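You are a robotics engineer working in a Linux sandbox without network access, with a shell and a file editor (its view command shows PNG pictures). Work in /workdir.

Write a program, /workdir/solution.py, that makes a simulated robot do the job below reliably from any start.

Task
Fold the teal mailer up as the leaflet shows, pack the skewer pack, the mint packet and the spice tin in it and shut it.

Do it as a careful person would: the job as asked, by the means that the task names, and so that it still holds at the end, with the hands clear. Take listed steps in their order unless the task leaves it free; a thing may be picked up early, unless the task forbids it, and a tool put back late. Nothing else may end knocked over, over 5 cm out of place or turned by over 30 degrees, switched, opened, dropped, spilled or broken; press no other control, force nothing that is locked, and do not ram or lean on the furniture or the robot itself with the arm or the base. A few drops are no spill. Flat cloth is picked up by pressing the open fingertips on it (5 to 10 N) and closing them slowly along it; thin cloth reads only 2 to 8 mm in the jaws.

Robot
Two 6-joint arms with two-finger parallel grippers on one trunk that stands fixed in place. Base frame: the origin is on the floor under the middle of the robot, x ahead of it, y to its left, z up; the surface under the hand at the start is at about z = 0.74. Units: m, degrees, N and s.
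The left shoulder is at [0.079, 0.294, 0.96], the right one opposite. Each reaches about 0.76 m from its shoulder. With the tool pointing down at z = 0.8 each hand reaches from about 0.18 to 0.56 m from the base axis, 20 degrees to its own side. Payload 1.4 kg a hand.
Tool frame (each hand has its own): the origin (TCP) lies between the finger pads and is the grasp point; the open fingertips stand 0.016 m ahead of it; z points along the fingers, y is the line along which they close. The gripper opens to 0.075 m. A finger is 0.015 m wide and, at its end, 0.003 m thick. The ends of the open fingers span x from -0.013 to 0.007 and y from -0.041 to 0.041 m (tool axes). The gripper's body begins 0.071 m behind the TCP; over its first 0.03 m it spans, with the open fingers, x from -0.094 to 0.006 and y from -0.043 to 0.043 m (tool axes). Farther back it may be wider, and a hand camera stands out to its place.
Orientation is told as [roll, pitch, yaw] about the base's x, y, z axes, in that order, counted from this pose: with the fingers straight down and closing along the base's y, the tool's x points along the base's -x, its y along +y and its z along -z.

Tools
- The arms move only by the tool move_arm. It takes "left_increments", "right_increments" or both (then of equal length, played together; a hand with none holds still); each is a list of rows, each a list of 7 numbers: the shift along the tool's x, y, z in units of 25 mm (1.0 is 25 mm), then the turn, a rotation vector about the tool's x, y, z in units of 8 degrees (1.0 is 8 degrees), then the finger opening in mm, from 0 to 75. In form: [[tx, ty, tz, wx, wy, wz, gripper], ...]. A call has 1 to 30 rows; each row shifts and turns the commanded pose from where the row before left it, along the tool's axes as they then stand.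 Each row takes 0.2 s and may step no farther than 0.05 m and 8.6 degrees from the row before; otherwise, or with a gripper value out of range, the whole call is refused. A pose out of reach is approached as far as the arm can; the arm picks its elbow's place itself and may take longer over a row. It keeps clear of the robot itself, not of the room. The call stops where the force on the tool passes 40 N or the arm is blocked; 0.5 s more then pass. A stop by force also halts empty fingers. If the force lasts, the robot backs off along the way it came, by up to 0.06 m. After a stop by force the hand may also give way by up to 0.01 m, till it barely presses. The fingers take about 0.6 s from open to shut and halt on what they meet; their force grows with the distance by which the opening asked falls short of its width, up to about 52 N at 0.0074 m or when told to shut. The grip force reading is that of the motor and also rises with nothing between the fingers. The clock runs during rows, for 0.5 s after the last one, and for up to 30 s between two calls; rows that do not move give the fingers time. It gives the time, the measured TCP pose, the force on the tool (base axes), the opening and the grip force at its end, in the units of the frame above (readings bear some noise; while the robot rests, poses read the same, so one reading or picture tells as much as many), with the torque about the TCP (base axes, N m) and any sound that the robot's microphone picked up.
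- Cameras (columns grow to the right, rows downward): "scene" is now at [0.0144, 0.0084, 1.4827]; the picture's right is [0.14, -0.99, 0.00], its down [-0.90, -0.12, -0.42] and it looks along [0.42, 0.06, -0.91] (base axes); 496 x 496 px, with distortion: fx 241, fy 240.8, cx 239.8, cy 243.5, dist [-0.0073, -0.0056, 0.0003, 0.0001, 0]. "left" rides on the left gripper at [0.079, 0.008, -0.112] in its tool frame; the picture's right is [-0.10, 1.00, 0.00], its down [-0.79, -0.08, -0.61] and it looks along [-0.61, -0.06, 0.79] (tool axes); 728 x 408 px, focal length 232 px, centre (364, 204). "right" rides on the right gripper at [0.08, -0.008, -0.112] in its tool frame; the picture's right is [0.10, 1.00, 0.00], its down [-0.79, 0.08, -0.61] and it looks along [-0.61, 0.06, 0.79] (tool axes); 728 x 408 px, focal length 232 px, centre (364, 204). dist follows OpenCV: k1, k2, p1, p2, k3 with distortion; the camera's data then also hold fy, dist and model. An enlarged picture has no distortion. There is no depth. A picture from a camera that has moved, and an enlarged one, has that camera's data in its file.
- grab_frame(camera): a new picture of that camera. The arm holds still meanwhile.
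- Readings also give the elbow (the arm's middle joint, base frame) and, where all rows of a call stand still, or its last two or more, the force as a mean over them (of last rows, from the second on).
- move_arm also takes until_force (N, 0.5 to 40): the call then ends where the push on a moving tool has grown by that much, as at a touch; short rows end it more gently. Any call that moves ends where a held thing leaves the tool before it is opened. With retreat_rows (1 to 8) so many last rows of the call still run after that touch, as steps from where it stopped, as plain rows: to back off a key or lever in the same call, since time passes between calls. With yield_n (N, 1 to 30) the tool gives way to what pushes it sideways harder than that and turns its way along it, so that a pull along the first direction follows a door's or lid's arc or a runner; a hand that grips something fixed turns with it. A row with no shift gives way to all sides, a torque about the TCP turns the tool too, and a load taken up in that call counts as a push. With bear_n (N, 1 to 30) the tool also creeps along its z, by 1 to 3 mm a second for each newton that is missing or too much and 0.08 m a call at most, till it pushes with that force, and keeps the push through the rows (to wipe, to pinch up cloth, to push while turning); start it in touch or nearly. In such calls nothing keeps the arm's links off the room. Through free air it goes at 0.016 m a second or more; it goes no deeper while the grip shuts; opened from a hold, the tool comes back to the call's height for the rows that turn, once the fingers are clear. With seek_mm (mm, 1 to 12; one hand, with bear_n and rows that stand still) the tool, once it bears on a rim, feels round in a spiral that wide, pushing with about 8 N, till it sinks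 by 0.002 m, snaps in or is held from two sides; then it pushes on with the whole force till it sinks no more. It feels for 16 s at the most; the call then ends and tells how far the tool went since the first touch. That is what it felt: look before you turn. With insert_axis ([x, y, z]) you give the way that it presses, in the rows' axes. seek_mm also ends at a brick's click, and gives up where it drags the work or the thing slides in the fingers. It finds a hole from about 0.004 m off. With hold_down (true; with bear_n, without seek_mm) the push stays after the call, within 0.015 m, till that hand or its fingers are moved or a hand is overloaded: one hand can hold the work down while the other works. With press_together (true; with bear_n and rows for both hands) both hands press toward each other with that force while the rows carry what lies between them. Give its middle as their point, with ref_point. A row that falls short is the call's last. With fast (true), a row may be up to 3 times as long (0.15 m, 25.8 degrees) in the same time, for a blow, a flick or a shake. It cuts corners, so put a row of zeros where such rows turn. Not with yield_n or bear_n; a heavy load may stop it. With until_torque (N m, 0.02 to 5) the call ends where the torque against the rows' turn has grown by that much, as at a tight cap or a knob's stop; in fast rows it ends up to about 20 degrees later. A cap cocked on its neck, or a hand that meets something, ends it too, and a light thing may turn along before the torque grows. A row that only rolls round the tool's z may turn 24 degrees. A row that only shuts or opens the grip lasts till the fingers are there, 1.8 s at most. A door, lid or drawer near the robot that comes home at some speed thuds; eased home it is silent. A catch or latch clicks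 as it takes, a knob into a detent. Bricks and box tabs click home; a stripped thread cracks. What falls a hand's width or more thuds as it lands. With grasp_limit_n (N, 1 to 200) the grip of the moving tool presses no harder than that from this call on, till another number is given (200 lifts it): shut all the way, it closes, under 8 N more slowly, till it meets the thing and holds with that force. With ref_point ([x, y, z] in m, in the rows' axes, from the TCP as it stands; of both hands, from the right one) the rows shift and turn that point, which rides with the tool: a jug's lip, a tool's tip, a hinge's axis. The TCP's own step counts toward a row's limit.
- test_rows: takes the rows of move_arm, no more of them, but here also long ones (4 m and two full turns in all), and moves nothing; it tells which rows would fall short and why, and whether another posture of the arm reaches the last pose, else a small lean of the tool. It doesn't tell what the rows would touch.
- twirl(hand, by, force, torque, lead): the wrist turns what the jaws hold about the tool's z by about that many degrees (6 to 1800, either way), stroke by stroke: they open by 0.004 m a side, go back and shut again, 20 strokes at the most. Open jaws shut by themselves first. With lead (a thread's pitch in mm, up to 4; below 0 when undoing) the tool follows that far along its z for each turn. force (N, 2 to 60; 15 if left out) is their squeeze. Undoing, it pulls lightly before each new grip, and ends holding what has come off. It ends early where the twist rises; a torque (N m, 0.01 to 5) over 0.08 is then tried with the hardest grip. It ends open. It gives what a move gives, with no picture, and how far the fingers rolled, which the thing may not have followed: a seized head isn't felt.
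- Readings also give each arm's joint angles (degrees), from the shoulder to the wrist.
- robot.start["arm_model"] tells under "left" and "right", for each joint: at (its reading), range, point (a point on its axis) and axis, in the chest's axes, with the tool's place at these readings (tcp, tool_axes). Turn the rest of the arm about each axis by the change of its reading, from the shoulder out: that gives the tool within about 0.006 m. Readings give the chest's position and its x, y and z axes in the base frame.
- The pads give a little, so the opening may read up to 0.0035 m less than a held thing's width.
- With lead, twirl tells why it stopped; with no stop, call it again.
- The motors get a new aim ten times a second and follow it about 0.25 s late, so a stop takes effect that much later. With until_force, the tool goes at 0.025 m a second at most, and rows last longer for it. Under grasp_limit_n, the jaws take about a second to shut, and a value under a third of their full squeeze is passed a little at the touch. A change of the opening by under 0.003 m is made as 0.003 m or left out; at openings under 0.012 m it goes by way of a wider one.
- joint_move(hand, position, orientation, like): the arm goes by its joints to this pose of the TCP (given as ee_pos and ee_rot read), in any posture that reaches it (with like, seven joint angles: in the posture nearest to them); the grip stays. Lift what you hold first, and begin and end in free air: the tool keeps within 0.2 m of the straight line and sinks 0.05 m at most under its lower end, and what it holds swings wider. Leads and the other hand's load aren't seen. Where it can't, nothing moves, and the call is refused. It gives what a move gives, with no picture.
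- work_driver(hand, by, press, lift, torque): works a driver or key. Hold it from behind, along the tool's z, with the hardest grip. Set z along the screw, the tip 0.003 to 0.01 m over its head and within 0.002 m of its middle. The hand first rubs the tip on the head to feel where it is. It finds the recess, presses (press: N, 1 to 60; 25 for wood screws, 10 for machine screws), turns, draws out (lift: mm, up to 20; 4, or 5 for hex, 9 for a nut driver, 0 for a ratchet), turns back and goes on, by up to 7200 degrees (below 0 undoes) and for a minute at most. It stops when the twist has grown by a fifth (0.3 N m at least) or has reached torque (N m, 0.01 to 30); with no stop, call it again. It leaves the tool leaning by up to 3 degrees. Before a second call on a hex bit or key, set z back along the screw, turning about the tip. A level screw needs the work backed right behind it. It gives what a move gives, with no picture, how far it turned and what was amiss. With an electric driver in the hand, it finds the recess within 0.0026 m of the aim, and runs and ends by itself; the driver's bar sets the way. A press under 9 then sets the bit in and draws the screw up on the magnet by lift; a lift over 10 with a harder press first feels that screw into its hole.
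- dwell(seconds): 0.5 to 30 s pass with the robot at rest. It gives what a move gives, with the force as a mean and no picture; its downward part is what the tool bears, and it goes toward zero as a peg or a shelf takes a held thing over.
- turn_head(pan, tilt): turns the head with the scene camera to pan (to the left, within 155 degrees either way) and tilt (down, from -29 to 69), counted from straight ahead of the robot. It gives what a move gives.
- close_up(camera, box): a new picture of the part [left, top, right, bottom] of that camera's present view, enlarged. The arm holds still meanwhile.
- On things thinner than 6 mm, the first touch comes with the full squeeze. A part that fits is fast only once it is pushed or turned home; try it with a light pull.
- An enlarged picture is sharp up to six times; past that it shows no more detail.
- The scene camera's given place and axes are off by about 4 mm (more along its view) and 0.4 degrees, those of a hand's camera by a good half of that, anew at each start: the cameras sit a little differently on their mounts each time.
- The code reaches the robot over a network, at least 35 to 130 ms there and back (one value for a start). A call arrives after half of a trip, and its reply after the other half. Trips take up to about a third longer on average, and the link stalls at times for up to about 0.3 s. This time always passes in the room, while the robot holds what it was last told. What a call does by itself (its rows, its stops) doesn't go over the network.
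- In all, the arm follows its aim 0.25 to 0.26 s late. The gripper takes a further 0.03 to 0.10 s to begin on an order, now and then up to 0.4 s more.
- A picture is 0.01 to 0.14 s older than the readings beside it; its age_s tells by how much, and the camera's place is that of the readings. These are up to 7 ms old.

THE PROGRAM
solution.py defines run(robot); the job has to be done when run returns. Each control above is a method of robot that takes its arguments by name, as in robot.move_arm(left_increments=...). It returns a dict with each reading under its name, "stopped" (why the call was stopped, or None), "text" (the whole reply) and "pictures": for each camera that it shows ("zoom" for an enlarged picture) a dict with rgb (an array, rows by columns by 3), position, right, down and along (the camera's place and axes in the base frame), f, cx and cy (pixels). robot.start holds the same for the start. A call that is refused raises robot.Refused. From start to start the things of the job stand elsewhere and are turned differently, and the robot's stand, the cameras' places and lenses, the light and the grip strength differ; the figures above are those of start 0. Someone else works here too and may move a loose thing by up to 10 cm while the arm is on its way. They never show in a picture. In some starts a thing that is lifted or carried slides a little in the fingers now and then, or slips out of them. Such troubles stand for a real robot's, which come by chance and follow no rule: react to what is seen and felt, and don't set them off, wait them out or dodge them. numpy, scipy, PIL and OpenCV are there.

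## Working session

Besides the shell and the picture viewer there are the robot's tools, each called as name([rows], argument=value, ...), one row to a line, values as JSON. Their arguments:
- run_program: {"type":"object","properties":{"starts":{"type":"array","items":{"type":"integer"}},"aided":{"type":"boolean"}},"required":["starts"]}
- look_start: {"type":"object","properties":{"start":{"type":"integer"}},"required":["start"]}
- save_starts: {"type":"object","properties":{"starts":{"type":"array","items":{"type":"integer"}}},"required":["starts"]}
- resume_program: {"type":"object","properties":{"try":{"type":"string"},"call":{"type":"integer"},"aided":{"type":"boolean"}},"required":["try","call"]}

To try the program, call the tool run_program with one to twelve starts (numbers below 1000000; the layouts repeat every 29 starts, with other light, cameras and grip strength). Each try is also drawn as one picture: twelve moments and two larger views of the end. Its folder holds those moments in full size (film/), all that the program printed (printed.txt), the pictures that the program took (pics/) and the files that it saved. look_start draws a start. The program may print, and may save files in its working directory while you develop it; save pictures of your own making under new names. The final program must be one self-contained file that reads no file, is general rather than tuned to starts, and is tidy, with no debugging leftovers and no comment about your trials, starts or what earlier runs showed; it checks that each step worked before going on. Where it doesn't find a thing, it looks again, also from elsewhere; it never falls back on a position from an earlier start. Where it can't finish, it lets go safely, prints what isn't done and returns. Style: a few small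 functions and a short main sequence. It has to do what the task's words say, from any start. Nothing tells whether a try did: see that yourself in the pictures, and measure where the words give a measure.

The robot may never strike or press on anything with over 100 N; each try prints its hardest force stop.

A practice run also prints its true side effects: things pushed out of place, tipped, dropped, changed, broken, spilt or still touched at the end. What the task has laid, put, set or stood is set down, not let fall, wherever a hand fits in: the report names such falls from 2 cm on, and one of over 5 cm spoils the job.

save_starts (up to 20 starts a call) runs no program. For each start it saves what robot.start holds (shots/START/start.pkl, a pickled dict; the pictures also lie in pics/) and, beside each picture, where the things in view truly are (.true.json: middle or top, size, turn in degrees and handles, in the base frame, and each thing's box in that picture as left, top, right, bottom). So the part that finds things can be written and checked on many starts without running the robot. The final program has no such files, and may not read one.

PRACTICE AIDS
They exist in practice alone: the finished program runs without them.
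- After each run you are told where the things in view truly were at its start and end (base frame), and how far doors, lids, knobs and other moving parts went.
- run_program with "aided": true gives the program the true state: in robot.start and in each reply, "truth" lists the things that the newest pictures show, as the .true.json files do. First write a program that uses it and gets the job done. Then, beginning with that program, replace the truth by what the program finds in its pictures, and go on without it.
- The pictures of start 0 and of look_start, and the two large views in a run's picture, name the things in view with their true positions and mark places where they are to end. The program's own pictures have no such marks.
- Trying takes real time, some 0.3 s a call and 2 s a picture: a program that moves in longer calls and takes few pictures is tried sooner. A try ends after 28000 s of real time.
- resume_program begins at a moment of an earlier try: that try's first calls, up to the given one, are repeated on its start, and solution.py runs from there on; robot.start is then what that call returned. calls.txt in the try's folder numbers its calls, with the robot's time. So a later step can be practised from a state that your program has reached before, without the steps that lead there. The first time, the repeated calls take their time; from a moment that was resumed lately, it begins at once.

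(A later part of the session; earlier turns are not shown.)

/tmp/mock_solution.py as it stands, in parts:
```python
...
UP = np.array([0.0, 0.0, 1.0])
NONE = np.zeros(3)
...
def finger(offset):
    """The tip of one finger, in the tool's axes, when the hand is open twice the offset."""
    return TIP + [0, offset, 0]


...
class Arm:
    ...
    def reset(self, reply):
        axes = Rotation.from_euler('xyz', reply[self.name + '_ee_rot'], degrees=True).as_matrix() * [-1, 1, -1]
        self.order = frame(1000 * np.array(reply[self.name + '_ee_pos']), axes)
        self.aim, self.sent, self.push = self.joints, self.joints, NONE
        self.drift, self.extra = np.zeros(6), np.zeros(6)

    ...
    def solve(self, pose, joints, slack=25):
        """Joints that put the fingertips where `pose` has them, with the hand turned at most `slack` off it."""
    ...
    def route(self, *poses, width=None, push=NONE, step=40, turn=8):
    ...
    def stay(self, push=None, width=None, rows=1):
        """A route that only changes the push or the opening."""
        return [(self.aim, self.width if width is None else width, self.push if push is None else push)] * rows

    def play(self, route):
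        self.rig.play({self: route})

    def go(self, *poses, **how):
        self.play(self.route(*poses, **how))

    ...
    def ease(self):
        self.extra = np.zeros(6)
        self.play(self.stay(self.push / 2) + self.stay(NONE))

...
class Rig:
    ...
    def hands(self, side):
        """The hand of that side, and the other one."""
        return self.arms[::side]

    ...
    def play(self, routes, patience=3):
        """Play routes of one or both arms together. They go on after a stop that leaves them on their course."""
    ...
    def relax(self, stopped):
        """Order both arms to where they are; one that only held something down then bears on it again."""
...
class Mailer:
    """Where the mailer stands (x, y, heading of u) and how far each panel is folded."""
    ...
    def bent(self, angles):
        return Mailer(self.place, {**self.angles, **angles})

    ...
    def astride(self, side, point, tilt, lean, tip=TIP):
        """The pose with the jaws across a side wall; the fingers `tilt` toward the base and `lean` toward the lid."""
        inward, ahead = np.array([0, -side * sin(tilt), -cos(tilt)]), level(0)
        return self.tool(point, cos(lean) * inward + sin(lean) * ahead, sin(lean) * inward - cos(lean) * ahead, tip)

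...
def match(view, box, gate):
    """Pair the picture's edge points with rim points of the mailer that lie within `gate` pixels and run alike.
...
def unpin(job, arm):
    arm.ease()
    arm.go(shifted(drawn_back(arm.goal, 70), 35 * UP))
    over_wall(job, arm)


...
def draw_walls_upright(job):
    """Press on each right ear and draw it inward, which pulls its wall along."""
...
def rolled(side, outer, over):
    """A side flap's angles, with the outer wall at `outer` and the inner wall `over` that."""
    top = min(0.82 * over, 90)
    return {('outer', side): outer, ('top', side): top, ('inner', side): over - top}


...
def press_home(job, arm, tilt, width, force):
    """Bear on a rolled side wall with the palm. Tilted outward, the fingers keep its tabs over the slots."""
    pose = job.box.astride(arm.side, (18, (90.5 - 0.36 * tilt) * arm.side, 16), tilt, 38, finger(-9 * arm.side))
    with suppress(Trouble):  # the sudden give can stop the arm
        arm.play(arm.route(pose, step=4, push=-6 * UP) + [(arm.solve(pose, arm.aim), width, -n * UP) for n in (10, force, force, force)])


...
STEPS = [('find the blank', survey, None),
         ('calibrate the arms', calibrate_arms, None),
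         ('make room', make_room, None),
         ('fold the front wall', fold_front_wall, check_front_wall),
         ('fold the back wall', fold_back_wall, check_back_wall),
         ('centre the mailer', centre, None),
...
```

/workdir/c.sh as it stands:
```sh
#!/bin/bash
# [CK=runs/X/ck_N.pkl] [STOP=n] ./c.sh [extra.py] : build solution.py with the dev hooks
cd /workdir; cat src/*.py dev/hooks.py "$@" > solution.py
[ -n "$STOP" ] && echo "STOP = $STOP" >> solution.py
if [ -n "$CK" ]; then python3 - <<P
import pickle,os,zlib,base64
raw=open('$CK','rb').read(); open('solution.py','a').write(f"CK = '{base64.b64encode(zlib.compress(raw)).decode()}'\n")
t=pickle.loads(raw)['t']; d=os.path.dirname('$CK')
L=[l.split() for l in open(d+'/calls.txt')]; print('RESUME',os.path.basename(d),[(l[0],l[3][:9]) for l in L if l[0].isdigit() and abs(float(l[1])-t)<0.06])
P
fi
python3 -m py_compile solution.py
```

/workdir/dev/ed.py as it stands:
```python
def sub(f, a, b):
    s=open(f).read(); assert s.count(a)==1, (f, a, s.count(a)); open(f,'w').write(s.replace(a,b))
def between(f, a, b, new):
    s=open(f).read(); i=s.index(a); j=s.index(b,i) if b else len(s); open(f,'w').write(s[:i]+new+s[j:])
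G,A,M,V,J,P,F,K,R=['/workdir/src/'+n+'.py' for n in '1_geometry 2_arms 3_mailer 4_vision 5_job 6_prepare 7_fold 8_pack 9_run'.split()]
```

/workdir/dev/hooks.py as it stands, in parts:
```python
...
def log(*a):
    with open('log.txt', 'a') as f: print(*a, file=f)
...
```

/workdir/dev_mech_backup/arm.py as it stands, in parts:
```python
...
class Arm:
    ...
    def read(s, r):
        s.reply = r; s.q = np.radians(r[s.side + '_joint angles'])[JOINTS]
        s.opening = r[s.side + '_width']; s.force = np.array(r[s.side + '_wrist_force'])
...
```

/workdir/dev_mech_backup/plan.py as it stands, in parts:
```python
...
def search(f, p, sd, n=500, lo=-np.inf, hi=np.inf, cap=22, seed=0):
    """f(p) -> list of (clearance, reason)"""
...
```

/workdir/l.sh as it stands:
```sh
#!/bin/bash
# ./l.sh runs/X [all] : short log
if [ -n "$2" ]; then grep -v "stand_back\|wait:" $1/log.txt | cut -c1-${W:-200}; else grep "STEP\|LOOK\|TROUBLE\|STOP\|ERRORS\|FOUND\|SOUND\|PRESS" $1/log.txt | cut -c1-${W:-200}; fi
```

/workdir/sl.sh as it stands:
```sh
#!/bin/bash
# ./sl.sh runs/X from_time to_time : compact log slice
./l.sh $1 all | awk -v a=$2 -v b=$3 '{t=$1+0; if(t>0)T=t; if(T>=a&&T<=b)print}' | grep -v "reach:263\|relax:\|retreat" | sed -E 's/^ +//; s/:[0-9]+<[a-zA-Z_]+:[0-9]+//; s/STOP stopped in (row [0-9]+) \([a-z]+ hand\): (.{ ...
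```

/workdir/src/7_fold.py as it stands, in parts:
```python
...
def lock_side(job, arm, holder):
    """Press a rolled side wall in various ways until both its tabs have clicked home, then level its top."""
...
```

```bash
cd /workdir; f() { ./sl.sh runs/086_start$1 0 9999 | sed -n "/STEP $2/,/STEP $3/p" | grep "follow\|press_home\|LOOK check\|TROUBLE\|SOUND\|roll_side\|raise_side" | sed -E 's/ (lFE|lBE|lW)=[^ ]*//g' | head -$4; }; echo == 12; f 12 10 11 42; echo == 18; f 18 10 11 40
```

```text
== 12
684 raise_side_edge R p2,-237,93 e2,5,0 w40 F-9,-1,-1 |
690 raise_side_edge R p4,-237,3 e4,-8,-1 w40 F-7,-5,7 |
691 raise_side_edge L p2,31,4 e-3,-2,-1 w0 F0,4,19 R p3,-225,3 e3,4,0 w41 F-10,-9,5 |
693 follow R p4,-225,15 e4,3,-2 w41 F8,-5,-2 | rO=2 rT=2 rI=2
694 follow R p4,-221,29 e4,2,-4 w41 F8,-6,-2 | rT=8 rI=7
695 follow R p4,-216,44 e4,-1,-4 w41 F10,-6,0 | rT=13 rI=13
697 follow R p4,-205,59 e4,-2,-3 w40 F8,-5,2 | rO=0 rT=23 rI=23
698 follow R p3,-188,73 e3,0,2 w40 F7,-3,3 | rI=40
699 follow R p3,-183,76 e3,1,2 w40 F8,-3,3 | rI=45
702 raise_side_edge L p2,32,3 e-4,-1,-2 w0 F0,0,20 | rI=47
704 follow R p3,-218,47 e3,-2,0 w40 F-7,0,1 | rT=10 rI=23
705 raise_side_edge R p-3,-255,46 e-3,1,-1 w40 F9,0,-3 |
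707 roll_side R p9,-258,32 e-9,1,-9 w0 F1,1,4 |
711 roll_side R p19,-219,18 e1,0,2 w0 F1,-3,4 | rT=12 rI=25
714 follow R p19,-203,59 e1,-2,-3 w9 F5,-2,-6 | rO=15 rT=16 rI=32
715 follow R p20,-174,78 e2,-3,-1 w50 F1,-3,3 | back=89 rO=37 rT=20 rI=40
717 follow R p17,-128,83 e-1,-1,2 w75 F-6,-2,5 | rBE=88 rO=65
719 follow R p18,-85,76 e1,-1,5 w75 F-5,-5,6 | rBE=90 rO=90 rT=18 rI=37
721 follow R p24,-79,66 e6,1,9 w63 F-1,-3,-2 | rT=31 rI=57
723 follow R p18,-85,43 e0,1,2 w42 F-4,-5,3 | rO=86 rT=34 rI=104
725 follow R p11,-87,32 e-7,4,-7 w39 F-5,-5,3 | rFE=90 rO=89 rT=32 rI=120
727 follow R p10,-93,34 e-8,3,-3 w32 F-7,-6,1 | rI=131
730 follow R p17,-98,36 e-1,1,2 w24 F-1,0,1 | rT=46 rI=125 x=436  STOP the held thing left th
733 follow R p16,-97,35 e-2,2,1 w24 F0,0,3 |
735 follow R p18,-101,37 e0,3,4 w18 F4,6,0 | rT=52
737 press_home R p20,-101,32 e2,2,14 w18 F0,0,1 | rT=56 rI=122  STOP the held thing left th
741 press_home R p19,-103,18 e1,1,0 w17 F0,1,16 | rT=60 rI=119
743 press_home R p18,-103,17 e0,0,-1 w17 F0,1,19 |
745 press_home R p16,-101,16 e-2,3,-1 w15 F-2,-2,20 |
747 press_home R p15,-99,15 e-3,3,-2 w18 F4,4,16 | rT=63 rI=110
749 press_home R p15,-99,15 e-3,2,-1 w18 F4,5,17 | rI=108
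751 press_home R p12,-101,13 e-6,2,-4 w15 F0,-3,24 | rT=69 rI=110
753 press_home R p19,-97,18 e1,2,3 w15 F0,0,2 |   STOP the held thing left th
758 press_home R p14,-99,15 e-4,0,-1 w18 F4,4,17 | rT=67 rI=104
759 press_home R p18,-96,18 e0,3,2 w18 F4,4,10 |
772 LOOK check_side_wall:1411 [430.8   8.8  -4. ] d-6,-6,0 front=91 back=89 lO=89 lT=89(80) lI=90(99) rFE=90 rBE=90 
TROUBLE a side wall does not stand check_side_wall:1412
810 roll_side R p12,-170,65 e-9,-1,-11 w75 F2,-2,2 |
816 roll_side R p23,-128,57 e2,1,5 w75 F-3,-3,6 |
818 follow R p25,-102,55 e4,3,6 w69 F-1,-1,-5 | rI=78
820 follow R p38,-81,75 e18,-1,25 w62 F-10,-18,8 | rFE=154 rBE=148 rO=64 rT=-15 rI=130 x=447 y=20 yaw=-1 base=6
822 follow R p46,-72,92 e26,14,49 w62 F-16,-26,18 | back=91 rFE=163 rBE=162 rO=66 rT=-17 x=452 yaw=1 base=10
== 18
806 raise_side_edge R p2,-237,93 e2,5,1 w40 F-9,0,-1 |
811 raise_side_edge R p2,-236,3 e2,-7,-1 w40 F-8,-5,7 |
812 raise_side_edge L p0,33,0 e-7,-1,-5 w0 F-2,2,20 R p2,-224,3 e2,5,0 w41 F-9,-9,6 |
814 follow R p2,-224,18 e2,4,1 w41 F7,-5,-2 | rO=2 rT=3 rI=3
815 follow R p3,-220,33 e3,3,0 w41 F9,-6,-1 | rT=9 rI=9
816 follow R p2,-215,47 e2,0,-2 w41 F10,-6,0 | rT=15 rI=15
818 follow R p2,-204,61 e2,-1,-1 w40 F9,-6,1 | rO=0 rT=31
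819 follow R p1,-187,76 e1,2,4 w40 F8,-4,3 | rT=49
820 follow R p1,-181,78 e1,3,4 w40 F7,-3,2 | rT=53
823 raise_side_edge L p1,36,0 e-5,1,-5 w0 F-1,1,19 |
825 follow R p2,-218,46 e2,-2,-1 w40 F-8,0,0 | rT=28 rI=5
826 raise_side_edge R p3,-257,48 e3,-1,2 w40 F9,-1,-2 |
828 roll_side R p13,-259,34 e-5,1,-7 w0 F1,0,4 |
834 roll_side R p14,-219,14 e-4,0,-2 w0 F2,-3,4 | rT=30
836 follow R p17,-206,58 e-1,-5,-4 w16 F4,-2,-6 | back=89 rO=13 rT=41 rI=8
838 follow R p17,-177,76 e-1,-6,-2 w50 F1,-4,4 | back=87 rBE=77 rO=25 rT=59 rI=13
840 follow R p22,-148,73 e5,-21,-7 w75 F-7,-10,8 | rT=48 rI=5
841 follow R p49,-119,85 e32,-34,15 w75 F-7,-16,13 | rBE=83 rO=38 rT=60 x=448 y=22 yaw=6
843 follow R p43,-62,106 e26,17,50 w64 F-3,-4,4 | rO=87 rT=34 rI=0
845 follow R p40,-43,96 e23,44,55 w45 F-11,-4,18 | rO=90 rT=61 rI=-7
848 follow R p39,-105,51 e21,-13,12 w38 F0,-1,2 | back=90 rFE=90 rBE=81 rO=20 rT=121 rI=4 x=450  STOP the held thing left th
852 follow R p36,-102,49 e18,-10,10 w38 F1,-6,9 |
853 follow R p37,-101,52 e19,-5,15 w32 F-2,-8,3 | rT=123
855 follow R p37,-101,52 e19,-2,19 w28 F3,4,10 | rT=126 rI=-2
858 follow R p39,-101,63 e21,2,31 w17 F0,0,2 | rBE=79 rT=122 rI=3  STOP the held thing left th
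861 follow R p37,-98,60 e19,5,28 w17 F-1,-2,11 |
863 press_home R p33,-103,50 e15,0,33 w17 F-8,0,30 |
865 press_home R p32,-104,49 e14,0,31 w17 F-10,-3,34 | rO=18
866 press_home R p33,-103,49 e15,0,31 w17 F-7,-3,34 |
868 press_home R p34,-94,38 e16,8,21 w18 F0,0,22 | rFE=97 rBE=85 rO=5 rT=139 rI=8
871 press_home R p40,-87,43 e22,13,27 w18 F1,1,1 | rFE=101 rBE=90 rT=143  STOP the arm was blocked (h
TROUBLE the arm stopped: stopped in row 7 (right hand): the arm was blocked (hand on something outside); the commanded pose is now the 
878 press_home R p44,-86,41 e26,16,24 w15 F1,-1,3 |   STOP the arm was blocked (h
TROUBLE the arm stopped: stopped in row 16 (right hand): the arm was blocked (hand on something outside); the commanded pose is now the
884 press_home R p43,-84,39 e25,15,23 w18 F1,1,1 | rO=2  STOP the arm was blocked (h
TROUBLE the arm stopped: stopped in row 15 (right hand): the arm was blocked (hand on something outside); the commanded pose is now the
891 press_home R p44,-83,39 e26,15,23 w18 F0,0,1 |   STOP the arm was blocked (h
TROUBLE the arm stopped: stopped in row 15 (right hand): the arm was blocked (hand on something outside); the commanded pose is now the
907 LOOK check_side_wall:1411 [449.6  13.9   5.8] d1,-7,0 front=95(91) back=89 lO=82(90) lT=89(80) lI=90(100) rF
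TROUBLE a side wall does not stand check_side_wall:1412
```

```bash
cd /workdir; cat > dev/sides.py <<'EOF'
import re,glob,sys
for f in sorted(sum((glob.glob(p+'/log.txt') for p in sys.argv[1:]),[])):
    S={}; side=None; out=[]; last=None
    for l in open(f):
        if '|' in l: S.update({k:int(v) for k,v in re.findall(r'(\w+)=(-?\d+)',l.split('|')[1])})
        m=re.search(r'STEP (\d+)',l)
        if m:
            if out: print(f[5:-8].replace('_start','/').ljust(7),side,' '.join(out))
            side={'9':'l','10':'r'}.get(m[1]); out=[]; last=None; continue
        if not side: continue
        w=re.match(r'\s*\d+ (\w+)',l); w=w[1] if w else ''
        st=f"{S.get(side+'T',0)}/{S.get(side+'T',0)+S.get(side+'I',0)}"
        if w=='roll_side' and last!='roll': out.append(f"[ears {S[side+'FE']},{S[side+'BE']} walls {S['front']},{S['back']} pry {st}]"); last='roll'
        if w=='press_home':
            if last=='roll': out.append('R'+prev)
            if 'STOP' not in l or 'SOUND' in l: out.append(st)
            last='press'
        if w=='draw_walls_upright' and last!='draw': out.append('draw'); last='draw'
        if 'SOUND' in l: out.append('CLICK' if w=='press_home' else f'CLICK({w[:6]})'); side_done=1
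        if 'LOOK check_side' in l: out.append(f"O{S.get(side+'O',0)}|")
        prev=st
        if len(out)>30: out=out[:30]
    if out: print(f[5:-8].replace('_start','/').ljust(7),side,' '.join(out))
EOF
python3 dev/sides.py 'runs/084*' 'runs/086*' | sed -E 's/(CLICK[^ ]*) .*/\1/' | cut -c1-260
```

```text
084/0   l [ears 93,92 walls 84,83 pry 28/30] R70/174 70/174 draw 70/178 81/179 CLICK
084/0   r [ears 94,86 walls 88,88 pry 22/25] R71/173 71/173 71/173 86/181 CLICK
084/13  l [ears 94,92 walls 85,83 pry 24/28] R68/178 78/180 CLICK(ease)
084/13  r [ears 93,86 walls 91,91 pry 9/29] R62/179 69/180 76/180 76/180 80/179 CLICK
084/14  l [ears 95,92 walls 84,83 pry 22/24] R68/179 80/180 CLICK
084/14  r [ears 91,88 walls 88,88 pry 25/32] R69/175 87/179 CLICK
084/16  l [ears 92,92 walls 85,84 pry 21/23] R69/175 69/178 draw 69/178 81/180 CLICK
084/16  r [ears 92,80 walls 88,88 pry 21/29] R71/173 71/173 71/173 85/181 CLICK
084/22  l [ears 93,93 walls 84,85 pry 24/30] R69/175 69/175 draw 69/177 74/180 80/179 CLICK
084/22  r [ears 93,89 walls 87,88 pry 25/31] R72/173 72/173 72/173 84/180 CLICK
084/24  l [ears 92,94 walls 84,85 pry 22/26] R70/180 80/180 CLICK
084/24  r [ears 88,92 walls 88,88 pry 27/31] R72/172 72/172 72/172 82/180 CLICK
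084/25  l [ears 96,94 walls 87,84 pry 22/25] R69/179 80/180 CLICK
084/25  r [ears 91,87 walls 87,88 pry 24/29] CLICK(relax)
084/3   l [ears 93,92 walls 83,82 pry 21/23] R61/180 64/180 draw 70/180 70/180 77/179 80/180 O89|
084/3   r [ears 94,82 walls 86,85 pry 21/28] R69/176 69/178 69/178 71/180 85/179 CLICK
084/6   l [ears 94,91 walls 83,83 pry 13/28] R69/179 76/180 CLICK(over_w)
084/6   r [ears 92,82 walls 91,91 pry 16/33] CLICK(follow)
084/8   l [ears 94,92 walls 86,84 pry 22/27] R69/176 81/179 CLICK
084/8   r [ears 90,90 walls 88,88 pry 21/22] R70/175 70/175 70/175 81/180 CLICK
086/1   l [ears 93,92 walls 85,85 pry 20/25] R69/179 80/180 CLICK
086/1   r [ears 90,90 walls 88,88 pry 15/31] R70/175 70/175 70/175 82/180 CLICK
086/10  l [ears 92,92 walls 85,83 pry 20/23] R72/181 69/178 draw 69/178 69/178 69/176 69/176 69/176 69/176 69/176 O90| [ears 90,90 walls 85,83 pry 69/176] R60/125 67/125 draw 66/128 72/129 59/128 62/130 68/130 66/131 66/131 O20| O20| O20| O20|
086/11  l [ears 94,92 walls 84,83 pry 20/26] R64/180 66/179 draw 79/180 79/180 CLICK
086/11  r [ears 88,84 walls 87,87 pry 23/28] R71/173 71/173 71/173 69/179 69/177 69/177 69/177 69/177 69/177 O90| [ears 91,91 walls 87,87 pry 69/177] R69/180 80/180 CLICK
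086/12  l [ears 93,92 walls 83,83 pry 21/27] R67/180 71/180 draw CLICK(press)
086/12  r [ears 93,83 walls 91,91 pry 10/33] R52/177 60/179 60/179 60/179 63/173 63/171 69/179 67/171 67/171 O52| [ears 90,90 walls 91,89 pry 39/112] O66| O50| O50| O50|
086/15  l [ears 93,91 walls 84,82 pry 25/26] R62/176 72/180 draw CLICK(draw_w)
086/15  r [ears 92,75 walls 91,91 pry 25/31] R70/175 70/175 86/179 CLICK
086/17  l [ears 94,92 walls 85,84 pry 25/29] R70/181 77/180 draw CLICK(reach)
086/17  r [ears 92,73 walls 89,91 pry 27/33] R48/76 58/84 58/84 58/84 56/82 54/80 58/84 52/80 52/80 O34| [ears 92,88 walls 89,87 pry 29/52] CLICK(follow)
086/18  l [ears 94,92 walls 86,83 pry 19/21] R64/178 75/180 CLICK(over_w)
086/18  r [ears 86,74 walls 91,91 pry 28/33] R122/125 122/125 122/125 122/125 139/147 O23| [ears 94,93 walls 91,90 pry 90/92] R147/152 153/158 153/158 153/158 156/161 156/161 156/161 156/161 156/161 O19| [ears 95,92 walls 91,90 pry 95/97] R133/146 110/178 71/1
086/2   l [ears 94,92 walls 84,82 pry 29/31] R65/180 65/180 draw 71/180 71/180 73/179 79/178 CLICK
086/2   r [ears 92,77 walls 88,88 pry 23/27] R70/175 70/175 70/178 85/180 CLICK
086/4   l [ears 94,92 walls 86,81 pry 20/22] R60/178 67/180 draw CLICK(follow)
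086/4   r [ears 85,75 walls 90,91 pry 23/30] CLICK(follow)
086/5   l [ears 92,93 walls 83,85 pry 23/24] R69/179 80/180 CLICK
086/5   r [ears 92,90 walls 88,88 pry 20/23] R69/175 69/177 69/177 82/181 CLICK
086/7   l [ears 93,92 walls 84,82 pry 28/33] R67/180 75/180 draw CLICK(draw_w)
086/7   r [ears 94,77 walls 91,91 pry 25/31] R70/174 70/176 70/176 81/181 CLICK
086/9   l [ears 94,92 walls 85,84 pry 21/25] R70/177 70/179 draw 70/179 70/179 70/179 70/179 70/179 70/179 70/179 O91| [ears 90,90 walls 85,84 pry 70/179] R70/178 70/178 draw 70/178 70/180 70/180 70/180 70/180 70/180 70/180 O91| [ears 90,90 walls 84,83 pry 70/
086/9   r [ears 81,84 walls 88,88 pry 24/28] R70/175 70/175 83/179 CLICK
```

```bash
cd /workdir
cat > dev/x_lock.py <<'EOF'

def _exp(job, side):
    arm, holder = job.hands(side)
    for a in job.arms: a.reset(job.reply)
    job.relax(job.arms); arm.width, holder.width = 18, 0
    holder.play(holder.stay(-8*UP)+holder.stay(-16*UP))
    job.box = Mailer(XPLACE, job.box.angles).bent({**rolled(side, 90, 180), ('front ear', side): 90, ('back ear', side): 90}); job.clicks = 0
    XFUN(job, arm, holder)
    arm.ease(); log('CLICKS', job.clicks)
for _i,_s in ((9,1),(10,-1)): STEPS[_i] = (STEPS[_i][0], partial(_exp, side=_s), None)
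TRIES = 1
XFUN = lock_side
EOF
cat > x.sh <<'EOF'
#!/bin/bash
# ./x.sh runs/X step [variant.py] : experiment from the end of the roll
P=$(grep -a "LOOK look_again" $1/log.txt | awk -v t=$(grep -a "STEP $2 " $1/log.txt | cut -d' ' -f1) '$1>=t' | head -1 | grep -o "\[.*\]" | tr -d '[]' | xargs | tr ' ' ',')
T=$(sed -n "/STEP $2 /,\$p" $1/log.txt | grep -a -B1 -m1 "press_home" | head -1 | awk '{print $1}')
echo "XPLACE=[$P]" > /tmp/xp.py
CK=$1/ck_$2.pkl STOP=$(($2+1)) ./c.sh dev/x_lock.py /tmp/xp.py $3 >/dev/null
echo $P; awk -v t=$T '$2>t-1.2 && $2<t+1.2' $1/calls.txt | cut -c1-60
EOF
chmod +x x.sh; cat > /tmp/v.py <<'EOF'
def seat(job, arm, tilt, height=16):
    return job.box.astride(arm.side, (18, (90.5 - 0.36 * tilt) * arm.side, height), tilt, 38, finger(-9 * arm.side))
def XFUN(job, arm, holder):
    press_home(job, arm, -11, 18, 14)
    arm.ease(); arm.go(seat(job, arm, -4, 20), step=4)
    arm.play(arm.stay(width=6, rows=5))
    arm.play(arm.stay(-18*UP, rows=3))
    arm.play(arm.route(seat(job, arm, -11), step=4, turn=3, width=15, push=-18*UP)+[(arm.solve(seat(job, arm, -11), arm.aim), 15, -18*UP)]*3)
    if job.clicks < 2:
        unpin(job, holder); draw_walls_upright(job)
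EOF
./x.sh runs/086_start10 9 /tmp/v.py
```

```text
430.1,2.5,0.2
408 622.4 s move_arm
409 623.1 s move_arm
```

resume_program(try="086_start10", call=409, aided=true)

```text
start 10: the program ran to its end; ended at 636 s after 10 calls; force stops 0; side effects: kit box is still touched; kit box left side is still touched; kit box left inner is still touched; kit box left roll is still touched; picture: runs/087_start10/film.png
truly, at the start (base frame, m): teal mailer middle [0.419, 0.002, 0.741], turned -88.0 degrees; skewer pack middle [0.475, -0.353, 0.748], turned 151.0 degrees; teal mailer inside top [0.423, 0.002, 0.743], turned -88.0 degrees; mint packet middle [0.658, 0.238, 0.748], turned -87.0 degrees; spice tin middle [0.412, 0.328, 0.748], turned -34.0 degrees; teal mailer left wall top middle [0.413, 0.179, 0.741], turned to 0.0 degrees (shut 90.0, open 0.0); teal mailer left front ear middle [0.319, 0.126, 0.741], turned to -0.0 degrees (shut 90.0, open 0.0); teal mailer left inner wall middle [0.411, 0.218, 0.741], turned to 0.0 degrees (shut 90.0, open 0.0); teal mailer left outer wall middle [0.414, 0.141, 0.741], turned to 0.0 degrees (shut 90.0, open 0.0); teal mailer right front ear middle [0.328, -0.129, 0.741], turned to -0.0 degrees (shut 90.0, open 0.0); teal mailer front wall middle [0.322, -0.002, 0.741], turned to 0.0 degrees (shut 90.0, open 0.0); teal mailer left back ear middle [0.51, 0.133, 0.741], turned to 0.0 degrees (shut 90.0, open 0.0); teal mailer right outer wall middle [0.424, -0.137, 0.741], turned to 0.0 degrees (shut 90.0, open 0.0); teal mailer right wall top middle [0.425, -0.176, 0.741], turned to 0.0 degrees (shut 90.0, open 0.0); teal mailer back wall middle [0.516, 0.005, 0.741], turned to -0.0 degrees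 (shut 90.0, open 0.0); teal mailer right inner wall middle [0.427, -0.214, 0.741], turned to 0.0 degrees (shut 90.0, open 0.0)
truly, at the end (base frame, m): teal mailer middle [0.432, 0.005, 0.741], turned -90.0 degrees; skewer pack middle [0.476, -0.401, 0.748], turned 150.0 degrees; teal mailer inside top [0.436, 0.005, 0.743], turned -90.0 degrees; mint packet middle [0.477, 0.436, 0.748], turned -81.0 degrees; spice tin middle [0.354, 0.406, 0.748], turned -33.0 degrees; teal mailer left outer wall middle [0.433, 0.108, 0.777], turned to 90.3 degrees (shut 90.0, open 0.0); teal mailer left inner wall middle [0.433, 0.101, 0.777], turned to 86.3 degrees (shut 90.0, open 0.0); teal mailer left front ear middle [0.398, 0.105, 0.777], turned to 90.0 degrees (shut 90.0, open 0.0); teal mailer left back ear middle [0.468, 0.104, 0.777], turned to 90.0 degrees (shut 90.0, open 0.0); teal mailer left wall top middle [0.433, 0.104, 0.812], turned to 94.1 degrees (shut 90.0, open 0.0); teal mailer right back ear middle [0.467, -0.098, 0.777], turned to 84.6 degrees (shut 90.0, open 0.0); teal mailer right front ear middle [0.397, -0.094, 0.777], turned to 92.1 degrees (shut 90.0, open 0.0); teal mailer back wall middle [0.495, 0.004, 0.777], turned to 87.9 degrees (shut 90.0, open 0.0); teal mailer front wall middle [0.37, 0.005, 0.777], turned to 87.9 degrees (shut 90.0, open 0.0); teal mailer right outer wall middle [0.432, -0.134, 0.742], turned to 0.0 degrees (shut 90.0, open 0.0); teal mailer left lid wing middle [0.493, 0.122, 0.873], turned to 12.0 degrees (shut 90.0, open 0.0)
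truly, parts that move: teal mailer left wall top turns from 90 (shut) to 0 (open) degrees: 0 at the start, 0 to 94.1 on the way, 94.1 at the end; teal mailer left front ear turns from 90 (shut) to 0 (open) degrees: -0 at the start, -11.8 to 154.6 on the way, 90 at the end; teal mailer left inner wall turns from 90 (shut) to 0 (open) degrees: 0 at the start, 0 to 109.3 on the way, 86.3 at the end; teal mailer left outer wall turns from 90 (shut) to 0 (open) degrees: 0 at the start, 0 to 90.7 on the way, 90.3 at the end; teal mailer right front ear turns from 90 (shut) to 0 (open) degrees: -0 at the start, -11.8 to 158.4 on the way, 92.1 at the end; teal mailer front wall turns from 90 (shut) to 0 (open) degrees: 0 at the start, 0 to 141.9 on the way, 87.9 at the end; teal mailer left back ear turns from 90 (shut) to 0 (open) degrees: 0 at the start, -14.2 to 154.4 on the way, 90 at the end; teal mailer right outer wall turns from 90 (shut) to 0 (open) degrees: 0 at the start, 0 to 2.3 on the way, 0 at the end
Not done: lock the right wall, pack the skewer pack, pack the mint packet, pack the spice tin, fold the tuck flap, fold the left wing, fold the right wing, shut the lid
```

```bash
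cd /workdir; d=$(ls -d runs/* | tail -1); ./sl.sh $d 0 9999 | tail -n +2; tail -1 $d/log.txt
```

```text
626 _exp:1771 R p7,-35,4 e-4,-3,-3 w0 F0,1,15 |
628 press_home L p14,100,13 e-4,-3,-5 w18 F0,-1,18 | front=88 lT=83 lI=96 SOUND click, click
629 ease L p17,99,15 e-1,-4,-3 w18 F0,0,4 | back=88
630 XFUN L p14,102,15 e-4,1,-5 w18 F6,-6,-3 |
632 XFUN L p14,99,16 e-4,-2,-5 w9 F4,-4,-1 |
633 XFUN L p11,101,13 e-7,0,-7 w9 F3,-2,14 |
635 XFUN L p8,102,10 e-10,-1,-7 w17 F-3,6,22 | lT=94 lI=86
636 ease L p10,101,12 e-8,-3,-6 w17 F-5,7,5 |
CLICKS 2
CLICKS 2
```

```bash
cd /workdir; python3 - <<'EOF'
exec(open('dev/ed.py').read())
between(F,"def press_home(job, arm, tilt","def pin_base",'''def seat(job, arm, tilt, height=16):
    """The pose with the fingers astride a rolled side wall and the palm on its top."""
    return job.box.astride(arm.side, (18, (90.5 - 0.36 * tilt) * arm.side, height), tilt, 38, finger(-9 * arm.side))


def squeeze_side(job, arm):
    """Squeeze a rolled side wall while no load holds its tabs on the base, which brings them over the slots."""
    arm.ease()
    arm.play(arm.route(seat(job, arm, -4, 20), step=4) + [(arm.solve(seat(job, arm, -4, 20), arm.aim), 6, NONE)] * 5)


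def press_home(job, arm, tilt, width, force):
    """Bear on a rolled side wall with the palm. Tilted outward, the fingers keep its tabs over the slots."""
    route = arm.route(seat(job, arm, tilt), step=4, push=-6 * UP)
    rows = [(arm.width, 10), (arm.width, force), *[(width, force)] * 3]
    with suppress(Trouble):  # the sudden give can stop the arm
        arm.play(route + [(route[-1][0], opening, -n * UP) for opening, n in rows])


''')
between(F,"def lock_side(job, arm, holder):","def fold_side_wall",'''def lock_side(job, arm, holder):
    """Press a rolled side wall in various ways until both its tabs have clicked home, then level its top."""
    press_home(job, arm, -11, 18, 14)
    for number, press in enumerate([(-11, 15, 18), (-8, 15, 20), (-11, 14, 22), (-5, 14, 22), (-11, 16, 22)]):
        if job.clicks < 2:
            squeeze_side(job, arm)
            press_home(job, arm, *press)
        if job.clicks < 2 and holder is job.right and number in (0, 2):  # leaning walls lift the ears, which prop the top
            unpin(job, holder)
            draw_walls_upright(job)
            job.box = job.box.bent({'front': 88, 'back': 88})
            ...
    press_home(job, arm, 2, 18, 14)


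''')
EOF
grep -n "def draw_walls_upright" -A18 src/7_fold.py >/dev/null; ./sl.sh runs/086_start9 0 9999 | sed -n '/STEP 9/,/STEP 10/p' | grep -B14 -m1 SOUND | cut -c1-120;  for s in 2 4 7 15 17 18; do ./sl.sh runs/086_start$s 0 9999 | sed -n '/STEP 8/,/STEP 10/p' | grep "rBE=" | grep -v LOOK | sed -E 's/ [LR] p[^|]*\|//; s/ (l[A-Z]+|x|y|yaw|rFE|base|lid)=[^ ]*//g' | tr '\n' ';'; echo; done
```

```text
942 ease L p-59,239,171 e-1,-2,1 w14 F0,-2,-5 |
947 ease R p-36,-238,175 e2,-3,5 w14 F0,2,-4 |
954 stand_by L p-44,219,133 e-4,4,-7 w0 F-6,-1,-1 R p-45,-216,133 e-5,-1,-7 w0 F0,-2,4 |
958 over_wall R p-14,-110,132 e-4,0,-3 w0 F-7,-2,-2 |
959 pin R p-16,-77,91 e-7,-7,-7 w0 F2,0,3 |
961 reach R p1,-37,14 e-6,-3,-5 w0 F-4,-5,2 |
966 press R p5,-36,1 e-2,-2,-4 w0 F-1,0,19 |
966 LOOK look_again [422.6 -11.1  -4.6] d-4,2,0 front=86 back=83 lFE=90 lBE=90 lW=10 lO=89 lT=79(69) lI=85(109) rFE=84(8
969 roll_side L p14,89,117 e-4,-2,-5 w38 F-7,6,0 |
970 reach L p14,95,91 e-4,3,-6 w38 F-1,1,2 |
973 roll_side L p18,91,51 e0,0,4 w38 F0,0,3 |
975 follow L p16,97,39 e-2,1,1 w32 F-6,6,2 |
978 follow L p21,99,38 e3,1,4 w23 F-4,0,4 | lI=102
980 follow L p21,103,38 e3,-1,5 w17 F5,-6,-2 | lI=111
982 press_home L p19,102,15 e1,-2,-3 w17 F0,0,15 | front=86 back=86 lT=80 lI=100 SOUND click, click
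709 follow back=90 rBE=89;711 lift back=82 rBE=87;811 press rBE=90;812 follow back=84 rBE=77;
546 press rBE=94;550 lift back=81 rBE=92;644 press rBE=86;646 follow back=91 rBE=73;649 draw_walls_upright rBE=75;
587 press rBE=95;590 ease back=87 rBE=91;685 follow back=91 rBE=79;686 ease rBE=77;
573 follow back=89 rBE=86;574 ease back=87 rBE=84;668 follow back=91 rBE=72;670 ease rBE=69;670 lift rBE=75;
619 follow back=92 rBE=85;620 ease back=89 rBE=83;721 follow back=91 rBE=74;722 ease rBE=71;723 lift rBE=73;
675 press rBE=94;677 follow back=92 rBE=88;774 follow back=91 rBE=76;774 ease rBE=74;
```

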